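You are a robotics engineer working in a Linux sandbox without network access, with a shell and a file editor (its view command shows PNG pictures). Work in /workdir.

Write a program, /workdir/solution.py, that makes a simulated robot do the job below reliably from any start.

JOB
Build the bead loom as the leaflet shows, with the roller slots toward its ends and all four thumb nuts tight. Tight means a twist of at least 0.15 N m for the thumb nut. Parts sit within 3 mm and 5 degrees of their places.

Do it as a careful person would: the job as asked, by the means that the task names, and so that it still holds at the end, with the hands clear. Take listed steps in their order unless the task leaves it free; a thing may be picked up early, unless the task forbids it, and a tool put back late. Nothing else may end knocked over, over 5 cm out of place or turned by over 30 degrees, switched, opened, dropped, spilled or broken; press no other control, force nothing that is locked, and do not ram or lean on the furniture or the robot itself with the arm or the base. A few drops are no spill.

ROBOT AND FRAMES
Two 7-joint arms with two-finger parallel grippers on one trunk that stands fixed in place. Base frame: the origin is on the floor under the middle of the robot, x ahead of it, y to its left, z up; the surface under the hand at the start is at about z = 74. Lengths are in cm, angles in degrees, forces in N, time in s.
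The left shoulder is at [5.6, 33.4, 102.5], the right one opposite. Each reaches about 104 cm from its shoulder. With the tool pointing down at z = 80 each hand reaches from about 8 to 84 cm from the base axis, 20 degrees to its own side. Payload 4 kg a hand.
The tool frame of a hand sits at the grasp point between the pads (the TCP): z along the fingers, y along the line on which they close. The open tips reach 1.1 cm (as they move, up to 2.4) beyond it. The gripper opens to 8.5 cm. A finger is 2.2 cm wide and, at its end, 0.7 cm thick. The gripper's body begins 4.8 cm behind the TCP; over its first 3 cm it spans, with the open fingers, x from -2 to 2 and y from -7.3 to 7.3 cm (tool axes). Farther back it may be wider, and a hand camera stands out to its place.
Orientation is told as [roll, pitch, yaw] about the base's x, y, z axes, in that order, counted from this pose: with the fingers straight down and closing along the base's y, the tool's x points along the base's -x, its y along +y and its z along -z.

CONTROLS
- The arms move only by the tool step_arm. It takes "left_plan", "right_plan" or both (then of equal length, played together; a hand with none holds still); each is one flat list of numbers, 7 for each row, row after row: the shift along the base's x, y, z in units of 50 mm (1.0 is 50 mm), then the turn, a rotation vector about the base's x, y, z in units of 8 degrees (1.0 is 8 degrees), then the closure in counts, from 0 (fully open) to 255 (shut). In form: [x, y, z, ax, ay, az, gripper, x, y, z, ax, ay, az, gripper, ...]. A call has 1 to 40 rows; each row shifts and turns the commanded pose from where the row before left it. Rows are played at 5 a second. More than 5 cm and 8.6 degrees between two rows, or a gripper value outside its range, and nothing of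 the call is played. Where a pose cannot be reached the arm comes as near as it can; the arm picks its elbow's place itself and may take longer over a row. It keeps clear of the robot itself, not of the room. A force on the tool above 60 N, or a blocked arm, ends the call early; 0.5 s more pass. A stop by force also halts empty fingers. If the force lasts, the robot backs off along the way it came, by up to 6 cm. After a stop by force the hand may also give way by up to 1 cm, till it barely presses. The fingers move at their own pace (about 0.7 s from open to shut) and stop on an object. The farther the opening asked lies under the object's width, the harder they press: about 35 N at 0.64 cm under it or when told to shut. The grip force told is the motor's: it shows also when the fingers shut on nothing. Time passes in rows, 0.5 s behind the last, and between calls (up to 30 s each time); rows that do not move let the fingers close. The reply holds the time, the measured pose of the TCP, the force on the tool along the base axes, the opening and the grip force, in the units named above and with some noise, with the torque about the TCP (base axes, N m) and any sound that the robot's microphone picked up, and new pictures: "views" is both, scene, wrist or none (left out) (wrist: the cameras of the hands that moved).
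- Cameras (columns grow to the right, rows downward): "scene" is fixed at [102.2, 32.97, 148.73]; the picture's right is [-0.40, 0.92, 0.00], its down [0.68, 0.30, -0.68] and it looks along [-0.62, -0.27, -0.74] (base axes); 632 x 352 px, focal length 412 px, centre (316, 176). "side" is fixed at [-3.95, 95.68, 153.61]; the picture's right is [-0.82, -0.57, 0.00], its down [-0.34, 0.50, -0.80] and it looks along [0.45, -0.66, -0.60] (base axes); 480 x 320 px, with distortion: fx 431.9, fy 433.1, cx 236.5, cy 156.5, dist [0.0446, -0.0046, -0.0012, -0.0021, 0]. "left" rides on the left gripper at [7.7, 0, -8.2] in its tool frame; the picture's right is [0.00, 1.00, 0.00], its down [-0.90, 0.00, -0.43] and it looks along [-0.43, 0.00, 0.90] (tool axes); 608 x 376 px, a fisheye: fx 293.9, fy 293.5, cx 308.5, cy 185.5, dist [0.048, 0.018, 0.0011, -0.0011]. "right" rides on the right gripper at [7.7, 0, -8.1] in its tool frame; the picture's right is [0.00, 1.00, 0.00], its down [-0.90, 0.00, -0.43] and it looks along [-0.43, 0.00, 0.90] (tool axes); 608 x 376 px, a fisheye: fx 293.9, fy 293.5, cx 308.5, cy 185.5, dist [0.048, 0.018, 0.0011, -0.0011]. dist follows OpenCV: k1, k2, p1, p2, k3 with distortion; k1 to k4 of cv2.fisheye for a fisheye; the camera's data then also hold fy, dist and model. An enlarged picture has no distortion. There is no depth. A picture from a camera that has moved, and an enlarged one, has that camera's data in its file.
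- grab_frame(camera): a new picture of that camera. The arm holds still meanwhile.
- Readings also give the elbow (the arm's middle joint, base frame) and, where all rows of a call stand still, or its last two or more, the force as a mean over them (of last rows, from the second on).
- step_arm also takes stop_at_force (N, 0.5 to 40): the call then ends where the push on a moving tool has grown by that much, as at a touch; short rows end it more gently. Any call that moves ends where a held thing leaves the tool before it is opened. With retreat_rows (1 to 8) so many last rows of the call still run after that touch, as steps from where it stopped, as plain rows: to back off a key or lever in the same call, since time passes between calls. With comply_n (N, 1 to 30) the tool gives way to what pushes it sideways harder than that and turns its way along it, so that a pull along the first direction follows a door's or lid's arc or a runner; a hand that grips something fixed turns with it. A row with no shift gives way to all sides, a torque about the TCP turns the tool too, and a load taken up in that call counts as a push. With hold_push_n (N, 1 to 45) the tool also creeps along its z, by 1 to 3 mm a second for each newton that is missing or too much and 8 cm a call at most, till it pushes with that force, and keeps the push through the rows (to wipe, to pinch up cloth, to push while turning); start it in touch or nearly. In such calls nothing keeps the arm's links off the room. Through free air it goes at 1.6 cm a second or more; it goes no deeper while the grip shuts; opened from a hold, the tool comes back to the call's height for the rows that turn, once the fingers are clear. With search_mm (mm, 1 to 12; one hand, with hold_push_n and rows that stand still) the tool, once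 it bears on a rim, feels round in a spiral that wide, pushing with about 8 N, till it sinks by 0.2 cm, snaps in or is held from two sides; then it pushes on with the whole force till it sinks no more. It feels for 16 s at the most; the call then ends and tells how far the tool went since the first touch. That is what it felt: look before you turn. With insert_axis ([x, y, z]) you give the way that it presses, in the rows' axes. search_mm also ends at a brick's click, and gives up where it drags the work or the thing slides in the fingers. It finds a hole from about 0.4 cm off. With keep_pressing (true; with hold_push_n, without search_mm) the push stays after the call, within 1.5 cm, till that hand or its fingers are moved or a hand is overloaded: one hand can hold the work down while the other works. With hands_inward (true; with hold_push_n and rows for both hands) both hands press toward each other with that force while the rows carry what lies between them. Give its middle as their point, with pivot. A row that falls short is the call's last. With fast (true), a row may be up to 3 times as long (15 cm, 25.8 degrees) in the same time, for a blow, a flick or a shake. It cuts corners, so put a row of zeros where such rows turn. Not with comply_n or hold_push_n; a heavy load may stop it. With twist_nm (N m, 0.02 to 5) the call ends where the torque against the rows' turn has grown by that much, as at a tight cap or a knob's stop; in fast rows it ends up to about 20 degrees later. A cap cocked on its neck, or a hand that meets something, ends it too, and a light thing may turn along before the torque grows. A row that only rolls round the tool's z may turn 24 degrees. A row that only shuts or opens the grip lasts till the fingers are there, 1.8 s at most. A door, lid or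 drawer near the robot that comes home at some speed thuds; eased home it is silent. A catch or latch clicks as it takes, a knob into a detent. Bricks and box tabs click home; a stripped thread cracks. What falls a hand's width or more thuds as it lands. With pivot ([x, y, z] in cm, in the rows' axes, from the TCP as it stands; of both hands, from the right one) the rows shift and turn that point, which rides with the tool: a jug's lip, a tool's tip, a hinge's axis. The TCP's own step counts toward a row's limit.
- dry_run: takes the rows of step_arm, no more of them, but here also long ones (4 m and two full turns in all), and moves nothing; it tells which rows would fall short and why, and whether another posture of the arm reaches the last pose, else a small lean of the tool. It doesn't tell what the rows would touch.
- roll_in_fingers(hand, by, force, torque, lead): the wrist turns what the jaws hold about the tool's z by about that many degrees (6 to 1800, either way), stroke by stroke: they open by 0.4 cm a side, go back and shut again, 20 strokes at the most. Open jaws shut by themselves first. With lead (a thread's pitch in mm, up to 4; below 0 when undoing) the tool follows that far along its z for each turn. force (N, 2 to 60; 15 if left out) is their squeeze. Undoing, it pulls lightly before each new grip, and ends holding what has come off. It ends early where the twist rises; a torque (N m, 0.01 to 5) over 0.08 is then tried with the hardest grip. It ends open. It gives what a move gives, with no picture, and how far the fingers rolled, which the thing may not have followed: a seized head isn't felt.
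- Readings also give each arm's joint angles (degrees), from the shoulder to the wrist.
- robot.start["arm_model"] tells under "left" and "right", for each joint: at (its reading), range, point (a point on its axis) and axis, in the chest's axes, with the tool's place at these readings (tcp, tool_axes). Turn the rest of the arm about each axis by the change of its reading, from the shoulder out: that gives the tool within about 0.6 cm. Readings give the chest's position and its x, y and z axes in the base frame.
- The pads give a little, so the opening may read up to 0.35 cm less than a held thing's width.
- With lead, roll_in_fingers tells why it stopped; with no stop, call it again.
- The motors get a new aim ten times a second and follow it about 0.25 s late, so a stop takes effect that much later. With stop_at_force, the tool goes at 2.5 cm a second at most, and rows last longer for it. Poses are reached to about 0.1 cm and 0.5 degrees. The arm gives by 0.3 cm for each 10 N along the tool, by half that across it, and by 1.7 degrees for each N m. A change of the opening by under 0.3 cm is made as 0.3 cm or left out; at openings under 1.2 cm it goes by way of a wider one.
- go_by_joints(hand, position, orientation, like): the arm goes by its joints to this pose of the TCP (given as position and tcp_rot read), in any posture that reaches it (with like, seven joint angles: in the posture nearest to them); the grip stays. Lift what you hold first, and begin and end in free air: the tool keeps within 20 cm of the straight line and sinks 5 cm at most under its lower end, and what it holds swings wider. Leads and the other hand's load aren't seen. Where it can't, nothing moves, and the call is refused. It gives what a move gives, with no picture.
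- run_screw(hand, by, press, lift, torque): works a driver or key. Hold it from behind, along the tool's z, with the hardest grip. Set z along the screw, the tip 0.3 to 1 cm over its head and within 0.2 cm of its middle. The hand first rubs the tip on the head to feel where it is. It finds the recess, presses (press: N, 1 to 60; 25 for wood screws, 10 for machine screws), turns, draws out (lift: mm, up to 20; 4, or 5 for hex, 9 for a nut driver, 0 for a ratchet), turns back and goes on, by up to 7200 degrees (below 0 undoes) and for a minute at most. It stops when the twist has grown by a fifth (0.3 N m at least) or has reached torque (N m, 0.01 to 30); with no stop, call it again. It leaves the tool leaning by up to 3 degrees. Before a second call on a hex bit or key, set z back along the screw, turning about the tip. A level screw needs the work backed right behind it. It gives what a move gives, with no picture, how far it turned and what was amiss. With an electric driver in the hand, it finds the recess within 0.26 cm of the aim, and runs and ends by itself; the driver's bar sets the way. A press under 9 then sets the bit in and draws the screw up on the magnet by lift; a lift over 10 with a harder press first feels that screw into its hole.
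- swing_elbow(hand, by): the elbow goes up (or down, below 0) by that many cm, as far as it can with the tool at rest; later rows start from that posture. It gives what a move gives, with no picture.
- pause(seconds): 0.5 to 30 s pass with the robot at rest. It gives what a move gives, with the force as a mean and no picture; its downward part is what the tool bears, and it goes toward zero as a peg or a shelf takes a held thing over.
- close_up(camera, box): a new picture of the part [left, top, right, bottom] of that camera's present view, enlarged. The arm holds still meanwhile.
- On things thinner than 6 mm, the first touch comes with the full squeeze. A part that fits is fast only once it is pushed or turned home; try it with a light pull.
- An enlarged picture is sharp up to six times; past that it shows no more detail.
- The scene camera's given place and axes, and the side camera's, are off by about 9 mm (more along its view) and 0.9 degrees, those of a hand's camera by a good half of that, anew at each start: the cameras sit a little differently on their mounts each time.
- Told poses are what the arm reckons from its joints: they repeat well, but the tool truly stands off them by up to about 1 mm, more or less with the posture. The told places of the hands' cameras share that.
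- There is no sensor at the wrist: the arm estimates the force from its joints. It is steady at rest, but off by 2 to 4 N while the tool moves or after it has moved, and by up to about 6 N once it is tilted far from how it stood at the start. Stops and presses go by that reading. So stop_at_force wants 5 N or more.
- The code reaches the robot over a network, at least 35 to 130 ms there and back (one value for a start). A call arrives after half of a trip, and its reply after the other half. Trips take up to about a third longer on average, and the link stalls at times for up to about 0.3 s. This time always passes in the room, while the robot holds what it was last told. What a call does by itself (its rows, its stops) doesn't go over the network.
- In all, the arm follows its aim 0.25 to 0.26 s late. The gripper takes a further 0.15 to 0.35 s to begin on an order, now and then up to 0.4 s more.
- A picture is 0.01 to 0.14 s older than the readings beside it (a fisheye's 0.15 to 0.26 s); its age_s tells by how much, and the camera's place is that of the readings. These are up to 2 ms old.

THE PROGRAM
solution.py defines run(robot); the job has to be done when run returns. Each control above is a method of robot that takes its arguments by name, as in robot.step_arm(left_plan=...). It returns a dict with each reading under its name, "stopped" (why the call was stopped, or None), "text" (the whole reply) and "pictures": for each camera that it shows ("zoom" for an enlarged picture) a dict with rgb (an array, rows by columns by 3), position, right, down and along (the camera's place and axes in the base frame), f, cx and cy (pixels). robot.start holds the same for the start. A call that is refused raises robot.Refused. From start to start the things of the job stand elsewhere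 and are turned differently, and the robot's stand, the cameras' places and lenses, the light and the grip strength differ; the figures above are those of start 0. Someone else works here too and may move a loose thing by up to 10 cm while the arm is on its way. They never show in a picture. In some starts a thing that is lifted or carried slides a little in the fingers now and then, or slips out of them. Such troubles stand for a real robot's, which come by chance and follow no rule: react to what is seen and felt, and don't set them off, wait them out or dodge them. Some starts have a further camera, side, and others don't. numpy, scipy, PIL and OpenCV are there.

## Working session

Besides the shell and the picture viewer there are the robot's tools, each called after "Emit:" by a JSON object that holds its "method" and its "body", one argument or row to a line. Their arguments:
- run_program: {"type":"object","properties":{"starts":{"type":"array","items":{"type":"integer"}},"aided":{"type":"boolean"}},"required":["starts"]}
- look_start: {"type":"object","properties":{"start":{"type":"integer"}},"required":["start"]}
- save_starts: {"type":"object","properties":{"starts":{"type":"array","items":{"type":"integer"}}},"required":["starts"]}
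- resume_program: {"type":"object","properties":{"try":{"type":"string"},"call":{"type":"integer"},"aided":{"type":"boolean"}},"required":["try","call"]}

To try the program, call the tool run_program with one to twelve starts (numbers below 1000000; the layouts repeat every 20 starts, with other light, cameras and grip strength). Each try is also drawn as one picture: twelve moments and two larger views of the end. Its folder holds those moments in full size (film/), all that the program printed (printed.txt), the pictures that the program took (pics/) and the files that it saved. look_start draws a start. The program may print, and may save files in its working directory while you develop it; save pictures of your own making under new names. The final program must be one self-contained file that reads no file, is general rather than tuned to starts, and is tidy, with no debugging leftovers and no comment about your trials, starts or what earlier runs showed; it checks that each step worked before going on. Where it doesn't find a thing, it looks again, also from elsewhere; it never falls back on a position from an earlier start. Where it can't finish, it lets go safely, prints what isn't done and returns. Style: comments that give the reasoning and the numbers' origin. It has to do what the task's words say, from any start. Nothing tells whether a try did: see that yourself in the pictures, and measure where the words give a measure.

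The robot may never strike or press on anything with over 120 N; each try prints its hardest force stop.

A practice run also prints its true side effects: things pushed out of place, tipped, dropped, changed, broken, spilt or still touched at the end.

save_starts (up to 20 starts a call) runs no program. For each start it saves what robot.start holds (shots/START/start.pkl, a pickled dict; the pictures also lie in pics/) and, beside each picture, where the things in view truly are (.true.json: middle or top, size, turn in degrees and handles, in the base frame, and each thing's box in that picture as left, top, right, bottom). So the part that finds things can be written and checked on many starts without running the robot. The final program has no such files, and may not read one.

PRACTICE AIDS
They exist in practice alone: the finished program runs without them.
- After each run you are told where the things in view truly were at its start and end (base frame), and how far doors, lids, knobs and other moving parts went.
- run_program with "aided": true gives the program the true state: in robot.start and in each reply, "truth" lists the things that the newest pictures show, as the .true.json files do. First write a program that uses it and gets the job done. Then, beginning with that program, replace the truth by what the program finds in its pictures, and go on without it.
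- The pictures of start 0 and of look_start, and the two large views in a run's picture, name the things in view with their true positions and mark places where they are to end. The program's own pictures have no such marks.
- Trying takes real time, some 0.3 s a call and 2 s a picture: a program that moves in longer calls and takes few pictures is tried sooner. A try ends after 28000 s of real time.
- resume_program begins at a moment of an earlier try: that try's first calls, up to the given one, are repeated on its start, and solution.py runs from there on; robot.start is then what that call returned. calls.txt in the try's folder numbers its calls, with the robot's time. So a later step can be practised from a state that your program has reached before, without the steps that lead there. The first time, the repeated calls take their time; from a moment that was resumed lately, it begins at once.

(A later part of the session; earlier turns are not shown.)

```bash
cd /workdir && cat src/f_search.py
```

```text
# ---------------------------------------------------------------------------
# Finding things on the table
# ---------------------------------------------------------------------------

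NEAR, FAR, SIDE = 12.0, 100.0, 70.0    # the part of the room that is mapped: a little more than the hands reach


def lattice(step, z):
    x, y = np.meshgrid(np.arange(NEAR, FAR, step), np.arange(-SIDE, SIDE, step), indexing='ij')
    return np.dstack([x, y, np.full(x.shape, z)])


class Table:
    """The table's height and outline. The floor has the colour of wood, so parts are sought on the table alone."""
    DEPTH = 60.0    # its far edge doesn't show: another table of the same grey stands against it

    def __init__(self, views, z):
        self.z = z
        points = lattice(1.0, z)
        grey = other = 0
        for view in views:
            flat = points.reshape(-1, 3)
            seen, shown = view.sees(flat), view.shows('grey', flat)
            grey, other = grey + (seen & shown), other + (seen & ~shown)
        # Grey things off the table's plane fall on another place in each view, and are outvoted.
        bare = (grey > 2 * other).reshape(points.shape[:2]).astype(np.uint8)
        self.bare = cv2.morphologyEx(bare, cv2.MORPH_OPEN, np.ones((3, 3), np.uint8))
        # The table stands square to the robot: its near edge is the first row that is grey over half a metre.
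        rows = np.flatnonzero(self.bare.sum(1) > 50)
        if not len(rows):
            raise Trouble('the table is not in view')
        columns = np.flatnonzero(self.bare[rows[0]:rows[0] + 12].sum(0) >= 6)
        self.low = points[rows[0], columns[0], :2]
        self.high = points[rows[0], columns[-1], :2] + [self.DEPTH, 0]

    def holds(self, points, margin=0.0):
        return ((points[..., :2] >= self.low + margin) & (points[..., :2] <= self.high - margin)).all(-1)


class Relief:
    """The height of the things over each spot of the table, every thing grown by a margin.

    A hand that is clear of the relief can also come and go straight up.
    """
    CELL = 0.2

    def __init__(self, z, things, margin=0.0):
        self.heights = np.full((int((FAR - NEAR) / self.CELL), int(2 * SIDE / self.CELL)), z, np.float32)
        for thing in things:
            shape = thing.kind.bulk.moved(thing.pose) if margin else thing.shape
            i, j = np.transpose(self.cells(np.array([shape.corners.min(0) - margin, shape.corners.max(0) + margin])))
            rows, columns = np.mgrid[i[0]:j[0] + 1, i[1]:j[1] + 1]
            spots = np.dstack([rows, columns]) * self.CELL + [NEAR, -SIDE]
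            for planes in shape.solids:
                rise = np.where(np.abs(planes[:, 2]) < 1e-6, 1e-6, planes[:, 2])
                bounds = (planes[:, 3] + margin - spots @ planes[:, :2].T) / rise
                top, bottom = bounds[..., rise > 0].min(2), bounds[..., rise < 0].max(2)
                self.heights[rows, columns] = np.maximum(self.heights[rows, columns], np.where(top >= bottom, top, z))

    def cells(self, points):
        cells = np.rint((points[..., :2] - [NEAR, -SIDE]) / self.CELL).astype(int)
        return tuple(np.clip(cells[..., k], 0, self.heights.shape[k] - 1) for k in (0, 1))

    def under(self, points):
        return self.heights[self.cells(points)]

    def clearance(self, points):
        return float((points[..., 2] - self.under(points)).min())


def watching(views, thing, known):
    """The three nearest views that show a good part of the thing's place."""
    marks = apply(thing.pose, thing.kind.marks)
    return sorted((v for v in views if v.sees(marks, known).mean() > 0.3), key=lambda v: norm(v.eye - marks[0]))[:3]


def confirm(views, guess, known, reach):
    """The fit of a thing within reach of the guess, or None unless most of its outline and colour show there."""
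    views = watching(views, guess, known)
    if not views:
        return None
    spread = [1, 1, 0.5, 6, 6, 8] if guess.kind.holds else [1.5, 1.5, 0.4, 0.3, 0.3, 4]    # a part may lie tilted
    match = refine(views, guess.kind.shape, guess.pose, spread, reach, known, pose(guess.middle))
    marks = apply(match.pose, guess.kind.marks)
    colours = np.concatenate([v.shows(guess.kind.colour, marks)[v.sees(marks, known)] for v in views])
    return match if match.likely and len(colours) and colours.mean() > 0.45 else None


def overlap(thing, other):
    """Whether one's marks lie inside the other, which two real things can't."""
    return any(b.shape.contains(apply(a.pose, a.kind.marks), 0.1).mean() > 0.3
               for a, b in ((thing, other), (other, thing)))


UPRIGHT, FALLEN, LEANING = range(3)    # the ways of lying, from the likeliest on


class Hunt:
    """A search for things of one kind among the known things, all over the table or within (point, radius)."""

    def __init__(self, views, kind, table, things, within=None):
        self.views, self.kind, self.things, self.known = views, kind, things, solids_of(things)
        self.step = 0.35 if kind.holds else 0.7
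        bearers = things if kind.holds else []
        self.floor, self.props = Relief(table.z, bearers), Relief(table.z, bearers, 0.4)
        spots = lattice(self.step, table.z).reshape(-1, 3)
        spots = spots[table.holds(spots, -3)]
        if within is not None:
            spots = spots[np.linalg.norm(spots[:, :2] - within[0][:2], axis=1) < within[1]]
        # Each spot is left to the three cameras that were nearest to it.
        self.spots = spots
        self.watched = np.array([np.linalg.norm(spots - view.eye, axis=1) for view in views]).argsort(0).argsort(0) < 3

    def turns(self, way):
        """The poses in which the kind may lie, with its middle at the origin: a list of yaws for each attitude."""
        kind, apart = self.kind, min(15, np.degrees(1.5 * self.step / self.kind.radius))
        for rest, flips, yaws in kind.rests:
            centred = shift(*-apply(rest, kind.marks[0])) @ rest
            if way == LEANING:
                for tilt, sides in ((14, 6), (28, 10), (42, 12)):
                    for side in np.arange(sides) * 360 / sides:
                        yield [turn(z=yaw) @ turn(tilt) @ turn(z=side) @ centred for yaw in np.arange(0, 360, 1.5 * apart)]
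            elif (flips > 0) == (way == FALLEN):
                yield [turn(z=yaw) @ centred for yaw in np.arange(*yaws, apart)]

    def tinted(self, height):
        """The spots that show the kind's colour at this height over the table or a bearer, and which views see them."""
        raised = self.floor.under(self.spots) - self.spots[:, 2]
        beside = np.array([(0, 0, 0), *oblong((-0.45, 0.45), (-0.45, 0.45), 0)])    # the middle itself may glint
        middles, shown = self.spots + (height + raised[:, None]) * UP, np.zeros(len(raised), bool)
        for view, mine in zip(self.views, self.watched):
            for which, points in ((mine, middles), (mine & (raised > 0), self.spots + height * UP)):
                hit = view.shows(self.kind.colour, points[which, None] + beside).any(1)
                hit[hit] = view.sees(points[which][hit], self.known)
                shown[which] |= hit
        return self.spots[shown], self.watched[:, shown] & [view.sees(middles[shown], self.known) for view in self.views]

    def settle(self, spots, lying, leaning):
        """Lets the thing down over each spot. Returns where its middle comes to rest, and whether it would stay."""
        probes = apply(lying, self.kind.probes)
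        cells = self.floor.cells(spots[:, None] + probes)
        heights = (self.floor.heights[cells] - probes[:, 2]).max(1)
        stays = np.ones(len(heights), bool)
        if leaning:    # seen from any side, something has to bear it beyond its middle
            touching = heights[:, None] + probes[:, 2] < self.props.heights[cells] + 0.3
            stays = (touching.astype(np.float32) @ (probes[:, :2] @ circle(0, 0, 0, 1, 8)[:, :2].T > -0.3)).all(1)
        return np.c_[spots[:, :2], heights], stays

    def hunches(self, lying, spots, seen, leaning):
        """The places at which the pictures best back the thing lying so, by colour and edges: rows of (score, pose)."""
        kind = self.kind
        seeds, stays = self.settle(spots, lying, leaning)
        scores = np.zeros(len(seeds))
        tiles = np.floor(seeds / max(8, kind.radius)) @ [10000, 100, 1]
        for view, mine in zip(self.views, seen):
            likely = np.flatnonzero(mine & stays)
            likely = likely[view.shows(kind.colour, seeds[likely, None] + apply(lying, kind.marks)).mean(1) >= 0.55]
            for tile in np.unique(tiles[likely]):    # the outline changes little over a tile
                group = likely[tiles[likely] == tile]
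                anchor = seeds[group[len(group) // 2]]
                moves = np.tile(np.eye(4), (len(group), 1, 1))
                moves[:, :3, 3] = seeds[group] - anchor
                means, count = support(view, kind.shape, pose(anchor) @ lying, moves, self.step / 2, self.known)
                scores[group] += means * min(1.0, count / (12 * kind.radius)) ** 0.5    # a scrap of outline fits anywhere
        scores /= seen.sum(0) + 0.3    # the mean over the views, with a slight leaning to more of them
        best = [i for tile in np.unique(tiles[scores > 0]) for i in np.argsort(-scores * (tiles == tile))[:6]]
        return [(scores[i], pose(seeds[i]) @ lying) for i in best if scores[i] > 0]

    def fits(self, way, tries):
        """Fits from about so many of the best hunches, leaving out those that are like one tried before."""
        guesses = []
        for attitude, yaws in enumerate(self.turns(way)):
            spots, seen = self.tinted(-apply(yaws[0], self.kind.probes)[:, 2].min())
            guesses += [(score, attitude, T) for lying in yaws
                        for score, T in self.hunches(lying, spots, seen, way == LEANING)]
        tried = []
        for _, attitude, T in sorted(guesses, key=lambda guess: -guess[0]):
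            guess = Thing(self.kind, T)
            alike = [t for a, t in tried if a == attitude and norm(t.middle - guess.middle) < 0.6 * self.kind.radius + 0.5]
            if len(alike) < 3 and not any(norm(t.middle - guess.middle) < 3 * self.step and gap(t.pose, T)[1] < 20
                                          for t in alike):
                tried.append((attitude, guess))
                if len(tried) >= tries:
                    break
        return self.confirmed([guess.pose for _, guess in tried])

    def confirmed(self, poses):
        """The fits near these poses that are likely and that leave the known things their room."""
        fits = filter(None, (confirm(self.views, Thing(self.kind, T), self.known, 2 * self.step) for T in poses))
        return [fit for fit in fits if not any(overlap(Thing(self.kind, fit.pose), thing) for thing in self.things)]

    def best(self, fits, wanted):
        """Up to wanted things from these fits, the surest first."""
        found = []
        for fit in sorted(fits, key=lambda fit: -fit.evidence):
            thing = Thing(self.kind, fit.pose)
            if len(found) < wanted and not any(overlap(thing, other) for other in found):
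                found.append(thing)
        return found


class Bench:
    """What is known to be on the table: the base with its filled seats, and the other things."""

    def __init__(self, table):
        self.table, self.base, self.seats, self.others, self.in_hand = table, None, seats(), [], None
        self.stocked = False    # until the first stock is taken nothing has been touched, so nothing has fallen
        self.phantoms = []    # what was taken for a part until it was seen from nearby

    def things(self, but=()):
        built = [Thing(s.kind, self.base.pose @ s.pose) for s in self.seats if s.filled and s not in but]
        return [t for t in [self.base, *self.others] if t and t not in but] + built

    def loom(self, but=()):
        """What is built so far, in the base's frame. Only the cheeks add edges: the other parts have too much play."""
        return sum(((s.kind.shape if s.kind is CHEEK else s.kind.shape.only_solids()).moved(s.pose)
                    for s in self.seats if s.filled and s not in but), BASE.shape)

    def of_kind(self, kind):
        return [thing for thing in self.others if thing.kind is kind]

    def missing(self, kind):
        needed = sum(s.kind is kind and not s.filled for s in self.seats) if kind.holds else 1
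        return max(needed - len(self.of_kind(kind)) - (self.in_hand is kind), 0)

    def open_seats(self, kind):
        """The empty seats of a kind, if it is that kind's turn."""
        empty = [seat for seat in self.seats if not seat.filled]
        return [seat for seat in empty if seat.kind is kind is empty[0].kind]

    def set_base(self, T):
        """The base lies flat on the table, whatever a fit says. Its ends are alike, so it keeps the nearer heading."""
        yaw = bearing(T[:3, 0])
        if self.base and abs(wrap(yaw - bearing(self.base.pose[:3, 0]))) > 90:
            yaw += 180
        self.base = Thing(BASE, shift(*T[:2, 3], self.table.z) @ turn(z=yaw))

    def find_base(self, views):
        """Fits the loom where it was, or else seeks it all over the table.

        That is done in each view by itself, since cameras that aren't calibrated yet disagree by a centimetre or two.
        """
        known = solids_of(self.others)
        near = watching(views, self.base, known) if self.base else []
        match = near and refine(near, self.loom(), self.base.pose, [1, 1, 0.3, 0.3, 0.3, 3], 0.6, known)
        if match and match.likely:
            return self.set_base(match.pose)
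        fits = [fit for view in views for fit in Hunt([view], BASE, self.table, []).fits(UPRIGHT, 10)]
        if not fits:
            raise Trouble('the base is not to be seen')
        self.set_base(max(fits, key=lambda fit: fit.evidence).pose)

    def find_in_rack(self, views):
        """The rack has four slots across it, 5.6 cm apart. Cheeks in it hide each other, so all count as blocking."""
        for rack in self.of_kind(RACK):
            slots = [Thing(CHEEK, rack.pose @ shift(x, 0, 1.75) @ turn(z=90)) for x in (-8.4, -2.8, 2.8, 8.4)]
            empty = [slot for slot in slots if not any(overlap(slot, cheek) for cheek in self.of_kind(CHEEK))]
            for slot in empty:
                known = solids_of([t for t in self.things() if t.kind is not CHEEK] + [s for s in slots if s is not slot])
                fits = [confirm(views, Thing(CHEEK, slot.pose @ turn(z=yaw)), known, 0.5) for yaw in (0, 180)]
                if any(fits) and self.missing(CHEEK):
                    self.others.append(Thing(CHEEK, max(filter(None, fits), key=lambda m: m.share).pose))

    def seek(self, views, kind, wanted, within, guesses=()):
        """Up to wanted things of a kind that stand upright; if it is their turn, however they may have fallen."""
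        hunt = Hunt(views, kind, self.table, self.things(), within)
        landings = [self.base.pose @ seat.landing for seat in self.open_seats(kind)] if self.stocked else []
        fits = hunt.confirmed([*guesses, *landings]) + hunt.fits(UPRIGHT, 6 * wanted + 4)
        if landings:
            fits += hunt.fits(FALLEN, 6 * wanted + 16)
            if len(hunt.best([fit for fit in fits if fit.share > SURE], wanted)) < wanted:
                fits += hunt.fits(LEANING, 60)
        phantoms = [thing.middle for thing in self.phantoms if thing.kind is kind]
        return hunt.best([fit for fit in fits if all(norm(Thing(kind, fit.pose).middle - p) > 1.5 for p in phantoms)], wanted)

    def inspect(self, views, part):
        """Finds how a part in doubt truly lies. One that has dropped right into a seat has filled it."""
        self.others.remove(part)
        found = self.seek(views, part.kind, 1, (part.middle, part.kind.radius / 2 + 1.5), [part.pose])
        if not found:
            self.phantoms.append(part)
            raise Trouble(f'what looked like a {part.kind.name} is none', part.middle)
        for seat in self.open_seats(part.kind):
            beside, askew = seat.misfit(inverse(self.base.pose) @ found[0].pose)
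            if beside < 0.2 and askew < 3:
                seat.filled = True
                return
        self.others += found

    def take_stock(self, views, within=None):
        """Checks that the things are where they were and seeks the missing ones, all over or within (point, radius)."""
        def concerned(thing):
            return within is None or norm((thing.middle - within[0])[:2]) < within[1] and thing.kind is not LEAFLET
        if not self.base or concerned(self.base):
            self.find_base(views)
        gone = []
        for thing in list(filter(concerned, self.others)):
            known = solids_of(self.things(but=[thing]))
            match = confirm(views, thing, known, 0.6)
            if not match and watching(views, thing, known):
                self.others.remove(thing)
                gone.append(thing)
            elif match and norm(Thing(thing.kind, match.pose).middle - thing.middle) > 0.5:
                thing.pose, thing.in_doubt = match.pose, True
        for kind in (LEAFLET, RACK, REST):
            if self.missing(kind):    # one that isn't found again still has to be kept clear of
                self.others += self.seek(views, kind, 1, within) or [thing for thing in gone if thing.kind is kind]
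        self.find_in_rack(views)
        # The kind whose turn it is comes last: once the others are known, they can't be taken for a fallen one.
        for kind in sorted((COMB, ROLLER, NUT, CHEEK), key=lambda kind: bool(self.open_seats(kind))):
            if self.missing(kind):
                found = self.seek(views, kind, self.missing(kind), within)
                self.others += [Thing(kind, thing.pose, in_doubt=self.stocked) for thing in found]
        self.stocked = True
```

```bash
cd /workdir && cat src/g_plan.py
```

```text
# ---------------------------------------------------------------------------
# Choosing how to take a part and where to put it
# ---------------------------------------------------------------------------

TOUCH = 0.15       # cm that the hand keeps from everything: about what the things' places are good to
COMFORT = 0.6      # cm that it likes to keep
MOST_LEAN = 58     # degrees; a quarter turn of a part takes 55 one way and 35 on the camera's side


class Grip:
    """The tool's pose in a part's frame, the point and width that the pads take, and the opening round it."""

    def __init__(self, T, point, width, opening, cost):
        self.pose, self.point, self.width, self.opening, self.cost = T, point, width, opening, cost

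    def skin(self, part_pose):
        return apply(part_pose @ self.pose, skin(self.opening, self.width))

    def raised(self, part_pose, lift):
        """The same grip higher up on a part at this pose, or None if the pads would then miss their point."""
        T = shift(*(lift * part_pose[2, :3])) @ self.pose
        x, _, z = apply(inverse(T), self.point)
        if abs(x) < 0.9 and z < tip_reach(self.width) - 0.02:
            return Grip(T, self.point, self.width, self.opening, self.cost + 2 * lift)
        return None


@lru_cache(None)
def grips_of(kind):
    """All grips of a kind: each hold from every side, in steps of 5 degrees about the line on which the pads close."""
    grips = {}
    for (point, axis, width, past, cost), twin, sign in product(kind.holds, kind.twins, (1, -1)):
        across = unit(np.cross(axis, UP if abs(axis[2]) < 0.5 else X))
        start = twin @ pose(point, np.column_stack([across, sign * axis, np.cross(across, sign * axis)]))
        for about, (spare, extra) in product(range(0, 360, 5), ((1.2, 0), (0.6, 3))):
            T = start @ turn(y=about) @ shift(z=past - tip_reach(width))
            grips[(*np.round(T[:3].ravel(), 2), spare)] = Grip(T, start[:3, 3], width, width + spare, cost + extra)
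    return list(grips.values())


class Move:
    """One hand's way to take a part with a grip and leave it at a goal pose."""

    def __init__(self, hand, part, grip, goal, cost):
        self.hand, self.part, self.grip, self.goal, self.cost = hand, part, grip, goal, cost


class Planner:
    """Plans for one part, with everything else where the bench has it."""

    def __init__(self, bench, part, hands, failures):
        self.bench, self.kind, self.hands, self.failures = bench, part.kind, hands, failures
        self.things = bench.things(but=[part])
        self.hard = Relief(bench.table.z + TOUCH, self.things, TOUCH)
        self.soft = Relief(bench.table.z, self.things, COMFORT)

    def effort(self, hand, tools):
        """What tool poses cost, counting the way down to them and the like poses that have failed before."""
        lean = lean_of(tools)
        cost = hand.strain(tools) + hand.strain(shift(z=10) @ tools) + (lean / 25) ** 2 + lean / 50
        for side, T in self.failures:
            cost += 6 * (side == hand.side) * ((np.linalg.norm(tools[:, :3, 3] - T[:3, 3], axis=1) < 1.5)
                                               & (np.abs(tools[:, :3, :3] - T[:3, :3]).max((1, 2)) < 0.2))
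        return np.where(lean < MOST_LEAN, cost, np.inf)

    def clear(self, grip, T):
        """The grip, raised as far as the things round a part at T need, and what their nearness costs."""
        lift = -self.hard.clearance(grip.skin(T))
        grip = grip.raised(T, lift + 0.01) if lift > 0 else grip
        if not grip:
            return None, np.inf
        return grip, 2.0 * (self.soft.clearance(grip.skin(T)) < 0)

    def takes(self, part):
        """For each hand the grips with which it can take the part, with their costs."""
        grips = grips_of(self.kind)
        tools = part.pose @ np.array([grip.pose for grip in grips])
        efforts = {hand: self.effort(hand, tools) for hand in self.hands}
        takes = {hand: [] for hand in self.hands}
        for i in np.flatnonzero(np.isfinite(np.min(list(efforts.values()), axis=0))):
            grip, crowding = self.clear(grips[i], part.pose)
            if grip and not self.kind.shape.contains(grip.skin(np.eye(4)), TOUCH).any():
                for hand in self.hands:
                    takes[hand].append((grip, efforts[hand][i] + crowding))
        return {hand: found for hand, found in takes.items() if found}

    def move(self, part, takes, goal, to_screw=False):
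        """The cheapest move of the part to the goal, or None.

        A nut that is to be screwed on has to be held from straight above, with the wrist wound back.
        """
        options = []
        for (hand, found), twin in product(takes.items(), self.kind.twins):
            tools = goal @ twin @ np.array([grip.pose for grip, _ in found])
            costs = self.effort(hand, tools) + [grip.cost + cost for grip, cost in found]
            if to_screw:
                costs += np.where(lean_of(tools) < 3, np.abs(hand.winding(tools) - wound_back(hand)) / 30, np.inf)
            options += [(costs[i], hand, *found[i], goal @ twin) for i in np.flatnonzero(np.isfinite(costs))]
        best = None
        for cost, hand, grip, _, T in sorted(options, key=lambda option: option[0]):
            if best and cost >= best.cost:
                break
            final, crowding = self.clear(grip, T)
            if final and self.hard.clearance(final.skin(part.pose)) >= 0:
                cost += crowding + final.cost - grip.cost
                if not best or cost < best.cost:
                    best = Move(hand, part, final, T, cost)
        return best

    def free_spots(self):
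        """Bare places of the table with room all round, those in front of the robot first."""
        table = self.bench.table
        spots = lattice(1.0, table.z)
        free = (table.bare > 0) & table.holds(spots, 2) & (self.soft.under(spots) <= table.z + 0.01)
        room = cv2.distanceTransform(free.astype(np.uint8), cv2.DIST_L2, 5)
        worth = np.minimum(room, 8) - 0.2 * np.linalg.norm(spots[..., :2] - [48, 0], axis=2)
        worth[room < self.kind.radius / 2 + 1.5] = -np.inf
        for _ in range(12):
            spot = spots.reshape(-1, 3)[worth.argmax()]
            if np.isfinite(worth.max()):
                yield spot
            worth[np.linalg.norm(spots - spot, axis=2) < 6] = -np.inf

    def drag(self, part):
        """For a part that no grip gets on with: a way to draw it to where it has more room, with shut tips on its top.

        Returns the hand, its pose at the touch and the shift, or None.
        """
        table, probes, hand_skin = self.bench.table, apply(part.pose, self.kind.probes), skin(0, 0)
        floor, top = Relief(table.z, self.things), Relief(table.z, [part])
        level = np.abs(floor.heights - probes[:, 2].min()) < 0.4
        room = cv2.distanceTransform(level.astype(np.uint8), cv2.DIST_L2, 5) * floor.CELL
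        touches = [tool(part.middle, yaw) for yaw in range(0, 360, 30)]
        touches = np.array([shift(z=-top.clearance(apply(T, hand_skin))) @ T for T in touches])
        options = []
        for way_out, length in product(circle(0, 0, 0, 1, 16), (3, 5, 8)):
            steps = np.arange(0.5, length + 0.1, 0.5)[:, None, None] * way_out
            if floor.clearance(probes + steps) < -0.4 or not table.holds(probes + steps[-1], 2).all():
                continue
            gain = min(room[floor.cells(probes + steps[-1])].min(), 3) - 0.1 * length
            for hand in self.hands:
                efforts = self.effort(hand, touches) + self.effort(hand, pose(length * way_out) @ touches)
                options += [(efforts[i] / 10 - gain, hand, touches[i], steps) for i in np.flatnonzero(np.isfinite(efforts))]
        for _, hand, T, steps in sorted(options, key=lambda option: option[0]):
            if self.hard.clearance(apply(T, hand_skin) + steps) > 0:
                return hand, T, steps[-1, 0]
        return None

    def set_downs(self, part, takes, spot, most_flips):
        """The moves that leave the part on this spot, at most so many flips from the way it is built in."""
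        moves = []
        for rest, flips, yaws in self.kind.rests:
            for yaw in range(*yaws, 30) if flips <= most_flips else ():
                goal = pose(spot) @ turn(z=yaw) @ shift(*-apply(rest, self.kind.marks[0])[:2]) @ rest
                if self.soft.under(apply(goal, self.kind.shape.corners)).max() <= spot[2] + 0.01:
                    moves.append(self.move(part, takes, goal))
        return sorted(filter(None, moves), key=lambda move: move.cost)

    def stopover(self, part, takes, goal):
        """A move that sets the part down where a new grip gets it to the goal, or a flip nearer to that.

        If it can't be flipped from where it lies, it is first carried as it is to a place with more room.
        """
        flips = self.kind.flips(part.pose)
        for most_flips, spot in product(sorted({max(flips - 1, 0), flips}), list(self.free_spots())):
            for move in self.set_downs(part, takes, spot, most_flips)[:4]:
                there = Thing(self.kind, move.goal)
                ways, left = self.takes(there), self.kind.flips(there.pose)
                if self.move(there, ways, goal, self.kind is NUT) or left and self.set_downs(there, ways, spot, left - 1):
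                    return move
        return None


STROKE = 240    # degrees that a nut is turned in one grip: eight flats, and 60 clear of the wrist's stop at both ends


def wound_back(hand):
    """The winding at which a clockwise stroke begins."""
    return 180 + hand.sign * STROKE / 2
```

```bash
cd /workdir && sed -n 1,260p src/h_job.py
```

```text
# ---------------------------------------------------------------------------
# The job
# ---------------------------------------------------------------------------

TABLE_HEIGHT = 74.0    # about, until it is measured
HIGH = 11.5            # long ways keep this far over the table: above the finished loom, wherever it was pushed to
GUARD = 10             # N that end a move down among things; the force reading strays by up to 6
TWIST = 0.2            # N m: more than the 0.15 asked, and less than what the weakest grip can pass on
NUT_OPENING = 3.8      # the fingers turn freely round a nut's corners (2.7 cm) and still clear the roller
PATIENCE = 40          # steps without a further seat done, before it gives up


class Job:
    def __init__(self, robot):
        self.hands = [Hand(robot, 'left'), Hand(robot, 'right')]
        self.bench = Bench(None)
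        self.failures = []    # (side, tool pose) of the grips that came to nothing
        self.surveys = self.rounds = 0
        self.searched = False    # whether the whole table was searched since a part was last taken

    # -- getting about --

    def travel(self, hand, target, opening=None):
        """Goes up until nothing is in the way, across, and down to the target. An empty hand opens on the way."""
        opening = None if hand.load else opening
        relief = Relief(self.bench.table.z + HIGH, self.bench.things(), 1.5)
        closure = hand.closure
        if opening:
            hand.open_to(opening)
        body, hand.closure = hand.body(), closure
        level = max(T[2, 3] - relief.clearance(apply(T, body))
                    for T in [hand.aim, *way(hand.aim, target, hand.spin(hand.aim, target), 1.5)])
        if level > hand.aim[2, 3] + 0.2:
            hand.go(shift(z=level - hand.aim[2, 3]) @ hand.aim)
        if opening:
            hand.open_to(opening)
        over = shift(z=max(level - target[2, 3], 0)) @ target
        hand.follow(way(hand.aim, over, hand.spin(hand.aim, over), 3.0 if hand.load else 4.0))
        if level > target[2, 3]:
            hand.go(target, 1.0, stop_at_force=GUARD)

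    def park(self, hand):
        """Up and out to the hand's own side, where it is clear of the work and of the other arm."""
        spot = tool((42, 45 * hand.sign, self.bench.table.z + 29), 45 * hand.sign)
        if gap(hand.pose, spot)[0] > 2:
            self.travel(hand, spot)
        hand.untangle()

    def use(self, hand):
        for other in self.hands:
            if other is not hand or hand.tangled and not hand.load:
                self.park(other)
        return hand

    def hand_for(self, point):
        """The hand that is busy with a part, or else the one on that side."""
        return self.use(max(self.hands, key=lambda hand: (hand.load is not None, hand.sign * point[1])))

    def vantage(self, hand, point, distance, heading, pitch=20):
        """A pose that shows the point, drawn toward the middle of the arm's range as far as need be.

        At heading 0 the camera is on the shoulder's side of the tool; a pitch of 25 looks straight down.
        """
        outward = bearing(point - hand.shoulder)
        T = hand.aimed_at(point, distance, outward + hand.sign * heading, pitch)
        pull = (apply(turn(z=outward), (40, 0, 0)) - hand.wrist(T)) * [1, 1, 0]
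        relief = Relief(self.bench.table.z + HIGH, self.bench.things(), 1.5)
        poses = [pose(share * pull) @ T for share in np.linspace(0, 1, 21)]
        poses = [shift(z=max(-relief.clearance(apply(T, hand.body())), 0)) @ T for T in poses]
        return next((T for T in poses if hand.strain(T) < 1.5), poses[-1])

    # -- getting to know the table --

    def find_table(self):
        """Looks down and ahead with each hand, from well above all that stands on a table. Returns the views."""
        views, height = [], TABLE_HEIGHT + 34
        for hand in reversed(self.hands):
            hand.go(shift(z=height - hand.aim[2, 3]) @ hand.aim)
            for pitch in (15, -10):
                lookout = tool((44, 22 * hand.sign, height), 10 * hand.sign, pitch)
                hand.follow(way(hand.aim, lookout, hand.spin(hand.aim, lookout), 4.0))
                views.append(hand.look())
            hand.untangle()
        self.bench.table = Table(views, TABLE_HEIGHT)
        return views

    def survey(self):
        """Views of the whole table. Each survey looks from other sides than the one before."""
        table, views = self.bench.table, []
        middle, swerve = (table.low[1] + table.high[1]) / 2, 50 * (self.surveys % 3)
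        self.surveys += 1
        for hand in reversed(self.hands):
            self.use(hand)
            # The far half is seen with the camera ahead of the fingers, which would hide it otherwise.
            for deep, aside, heading in ((14, 38, 25), (14, 13, 25), (32, 12, 170), (32, 35, 170)):
                point = np.array([table.low[0] + deep, middle + hand.sign * aside, table.z])
                self.travel(hand, self.vantage(hand, point, 38, heading + swerve), FULLY_OPEN)
                views.append(hand.look())
        return views

    def calibrate(self, hand):
        """Finds how the camera truly sits on the hand, from four looks at the base and at the hand's own pads."""
        bench, stands, views, outlines = self.bench, [], [], []
        self.use(hand)
        for heading, pitch, distance in ((20, 0, 26), (90, 22, 24), (170, 10, 26), (260, -15, 28)):
            self.travel(hand, self.vantage(hand, bench.base.middle - 3 * X, distance, heading, pitch), FULLY_OPEN)
            height, width = hand.lens['rgb'].shape[:2]
            views.append(hand.enlarge(((width - height) / 2, 0), ((width + height) / 2, height)))
            stands.append(hand.pose)
            match = locate(views[-1:], BASE.shape, bench.base.pose, [1.5, 1.5, 1.2, 0, 0, 2], [1, 1, 1, 1, 1, 3])
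            if match.share < 0.5:
                raise Trouble('the base is not where it was seen')
            outlines += match.outlines

        # The unknowns: the camera on its mount, the base on the table, and the arm's small error at each stand.
        camera, base = hand.camera, bench.base.pose
        spread = np.array([0.6] * 6 + [1, 1, 1, 2] + [0.04, 0.04, 0.04, 0.08, 0.08, 0.08] * len(views))

        def mount(x):
            return camera @ nudge(x[:6])

        def placed(x, k):
            return stands[k] @ nudge(x[10 + 6 * k:16 + 6 * k]) @ mount(x), base @ nudge([*x[6:9], 0, 0, x[9]])

        def misfit(x):
            offs = [o.view.image_of(apply(np.linalg.solve(*placed(x, k)), o.points[::10])) - o.pixels[::10]
                    for k, o in enumerate(outlines)]
            return np.r_[np.concatenate(offs).ravel() / 3, x / spread]

        x = least_squares(misfit, np.zeros(len(spread)), x_scale=spread).x
        on_base = [(view, BASE.shape, (), partial(placed, k=k)) for k, view in enumerate(views)]
        on_pads = [(View(view.picture, camera), pads(hand.width), (), lambda x: (mount(x), np.eye(4))) for view in views]
        for terms, reach in ((on_base, 0.4), (on_base + on_pads, 0.2)):
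            camera, base = mount(x), placed(x, 0)[1]
            x, share, _ = adjust(terms, spread, reach)
        if share < LIKELY:
            raise Trouble(f'the looks of the {hand.side} hand at the base disagree')
        hand.camera, base = rigid(mount(x)), placed(x, 0)[1]
        bench.table.z = base[2, 3]
        bench.set_base(base)

    def get_to_know(self):
        bench = self.bench
        views = self.survey() if bench.table else self.find_table()    # a second try looks from elsewhere
        bench.find_base(views)
        for hand in self.hands:
            self.calibrate(hand)
        bench.take_stock(self.survey())

    def views_round(self, point, radius, distance):
        """Enlarged pictures of all within a radius of a point, from three sides that differ from time to time."""
        hand, views = self.hand_for(point), []
        self.rounds += 1
        for heading in np.array([20, 115, 210]) + 25 * (self.rounds % 4):
            self.travel(hand, self.vantage(hand, point, distance, heading, 12), FULLY_OPEN)
            views.append(hand.look_closely(circle(*point, radius), 1))
            views[-1].blockers += hand.load.shape.moved(hand.pose).solids if hand.load else []
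        return views

    def look_round(self, point):
        """Takes stock near a point. 18 cm covers a part that was moved, or that fell and rolled."""
        point = np.r_[point[:2], self.bench.table.z]
        self.bench.take_stock(self.views_round(point, 18, 34), (point, 18))

    # -- close looks --

    def see_part(self, hand, part, slack):
        """Corrects a loose part's pose, which is known to about slack cm."""
        kind, known = part.kind, solids_of(self.bench.things(but=[part]))
        view = hand.look_closely(part.shape.corners, slack + 1)
        swing = min(np.degrees(slack / kind.radius), 15)
        match = locate([view], kind.shape, part.pose, [slack, slack, 0, 0, 0, swing], [0.5, 0.5, 0.3, 2, 2, 5],
                       known, pose(part.middle))
        if not match.likely:
            raise Trouble(f'a {kind.name} is not where it was seen', part.middle)
        part.pose = match.pose

    def see_load(self, hand, view):
        """Corrects the pose of the part in the fingers, and looks farther afield as long as the fit is not sure.

        The part may have slid down along the pads, which are 3.75 cm long, and it may have swung between them.
        """
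        load, pinch, spread = hand.load, hand.pose @ shift(z=1.5), [0.3, 0.05, 0.3, 0.5, 3, 0.5]
        held = hand.pose @ load.pose
        fits = [locate([view], load.kind.shape, held, [0.5, 0, 0.5, 0, 6, 0], spread, frame=pinch)]
        for swings in ((-10, 0, 10), range(-90, 91, 10)):
            if max(fit.share for fit in fits) < SURE:
                fits += [refine([view], load.kind.shape, pinch @ nudge([x, 0, z, 0, a, 0]) @ inverse(pinch) @ held, spread,
                                0.3, frame=pinch)
                         for x, z, a in product(np.arange(-1.5, 1.6, 0.5), np.arange(-1, 3.6, 0.5), swings)]
        match = max(fits, key=lambda fit: fit.evidence)
        if not match.likely:
            raise Trouble(f'the {load.kind.name} in the fingers is not to be made out')
        load.pose = inverse(hand.pose) @ match.pose

    def see_loom(self, view, seat, part):
        """The base's pose as this picture has it near the seat, with the seat's part in the way.

        What is read off one picture shares that picture's errors, so they drop out between part and seat.
        """
        bench = self.bench
        match = locate([view], bench.loom(but=[seat]), bench.base.pose, [0.5, 0.5, 0, 0, 0, 2],
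                       [0.3, 0.3, 0.1, 0.1, 0.1, 1], solids_of([part, *bench.others]),
                       pose((bench.base.pose @ seat.pose)[:3, 3]))
        if not match.likely:
            raise Trouble('the loom is not where it was seen', bench.base.middle)
        bench.set_base(match.pose)
        return match.pose

    def round_seat(self, seat):
        """Points that frame a seat's part and the end of the base that it belongs to."""
        end = np.sign(seat.pose[0, 3])
        return apply(self.bench.base.pose, [*oblong((7 * end, 15 * end), (-6.2, 6.2), BASE_TOP),
                                            *apply(seat.pose, seat.kind.shape.corners)])

    def see_seated(self, hand, seat):
        """A filled seat's pose, and its part's pose in it. A part that doesn't sit there counts as loose again."""
        bench, kind = self.bench, seat.kind
        view = hand.look_closely(self.round_seat(seat), 0.5)
        loom = self.see_loom(view, seat, Thing(kind, bench.base.pose @ seat.pose))
        goal, known = loom @ seat.pose, bench.loom(but=[seat]).moved(loom).solids
        up = FIRST_THREAD / 2 if kind is NUT else 0    # a nut may be anywhere on its thread, and turned any way
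        match = locate([view], kind.shape, shift(z=up) @ goal, [0.2, 0.2, 0.2 + up, 0, 0, 15 if up else 0],
                       [0.2, 0.2, 0.3, 2, 2, 10], known)
        # The job allows 3 mm and 5 degrees; a look is good to about 0.5 mm and 1 degree.
        beside, askew = seat.misfit(inverse(loom) @ match.pose)
        if not match.likely or beside > 0.24 or askew > 4:
            seat.filled = False
            raise Trouble(f'a {kind.name} does not sit in its place', goal[:3, 3])
        return goal, inverse(goal) @ match.pose

    # -- handling parts --

    def take(self, move, planner):
        """Takes a part, after a look from nearby and another with the fingers already round it."""
        hand, part, grip = move.hand, move.part, move.grip
        self.failures.append((hand.side, part.pose @ grip.pose))    # until it has worked
        part.in_doubt = True
        stand = part.pose @ grip.pose @ shift(z=-7)
        deficit = -planner.soft.clearance(apply(stand, skin(grip.opening, grip.width)))
        self.travel(hand, shift(z=max(deficit, 0)) @ stand, grip.opening)
        self.see_part(hand, part, 0.8)
        grip, _ = planner.clear(grip, part.pose)
        if not grip:
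            raise Trouble(f'a {part.kind.name} lies too near to something for the grip that was meant')
        hand.go(shift(z=7) @ part.pose @ grip.pose)
        hand.go(part.pose @ grip.pose, 1.0, stop_at_force=GUARD)
        self.see_part(hand, part, 0.4)
        hand.go(part.pose @ grip.pose, 0.5, stop_at_force=GUARD)
        hand.grip(0)
        if abs(hand.width - grip.width) > 0.35:
            hand.let_go(grip.opening)
            raise Trouble(f'the fingers did not close on a {part.kind.name} as they should', part.middle)
        self.failures.pop()
        self.bench.others.remove(part)
        self.bench.in_hand = part.kind
        hand.load, hand.load_width = Thing(part.kind, inverse(grip.pose)), hand.width
        hand.go(shift(z=2.5) @ hand.aim, 1.0)
```

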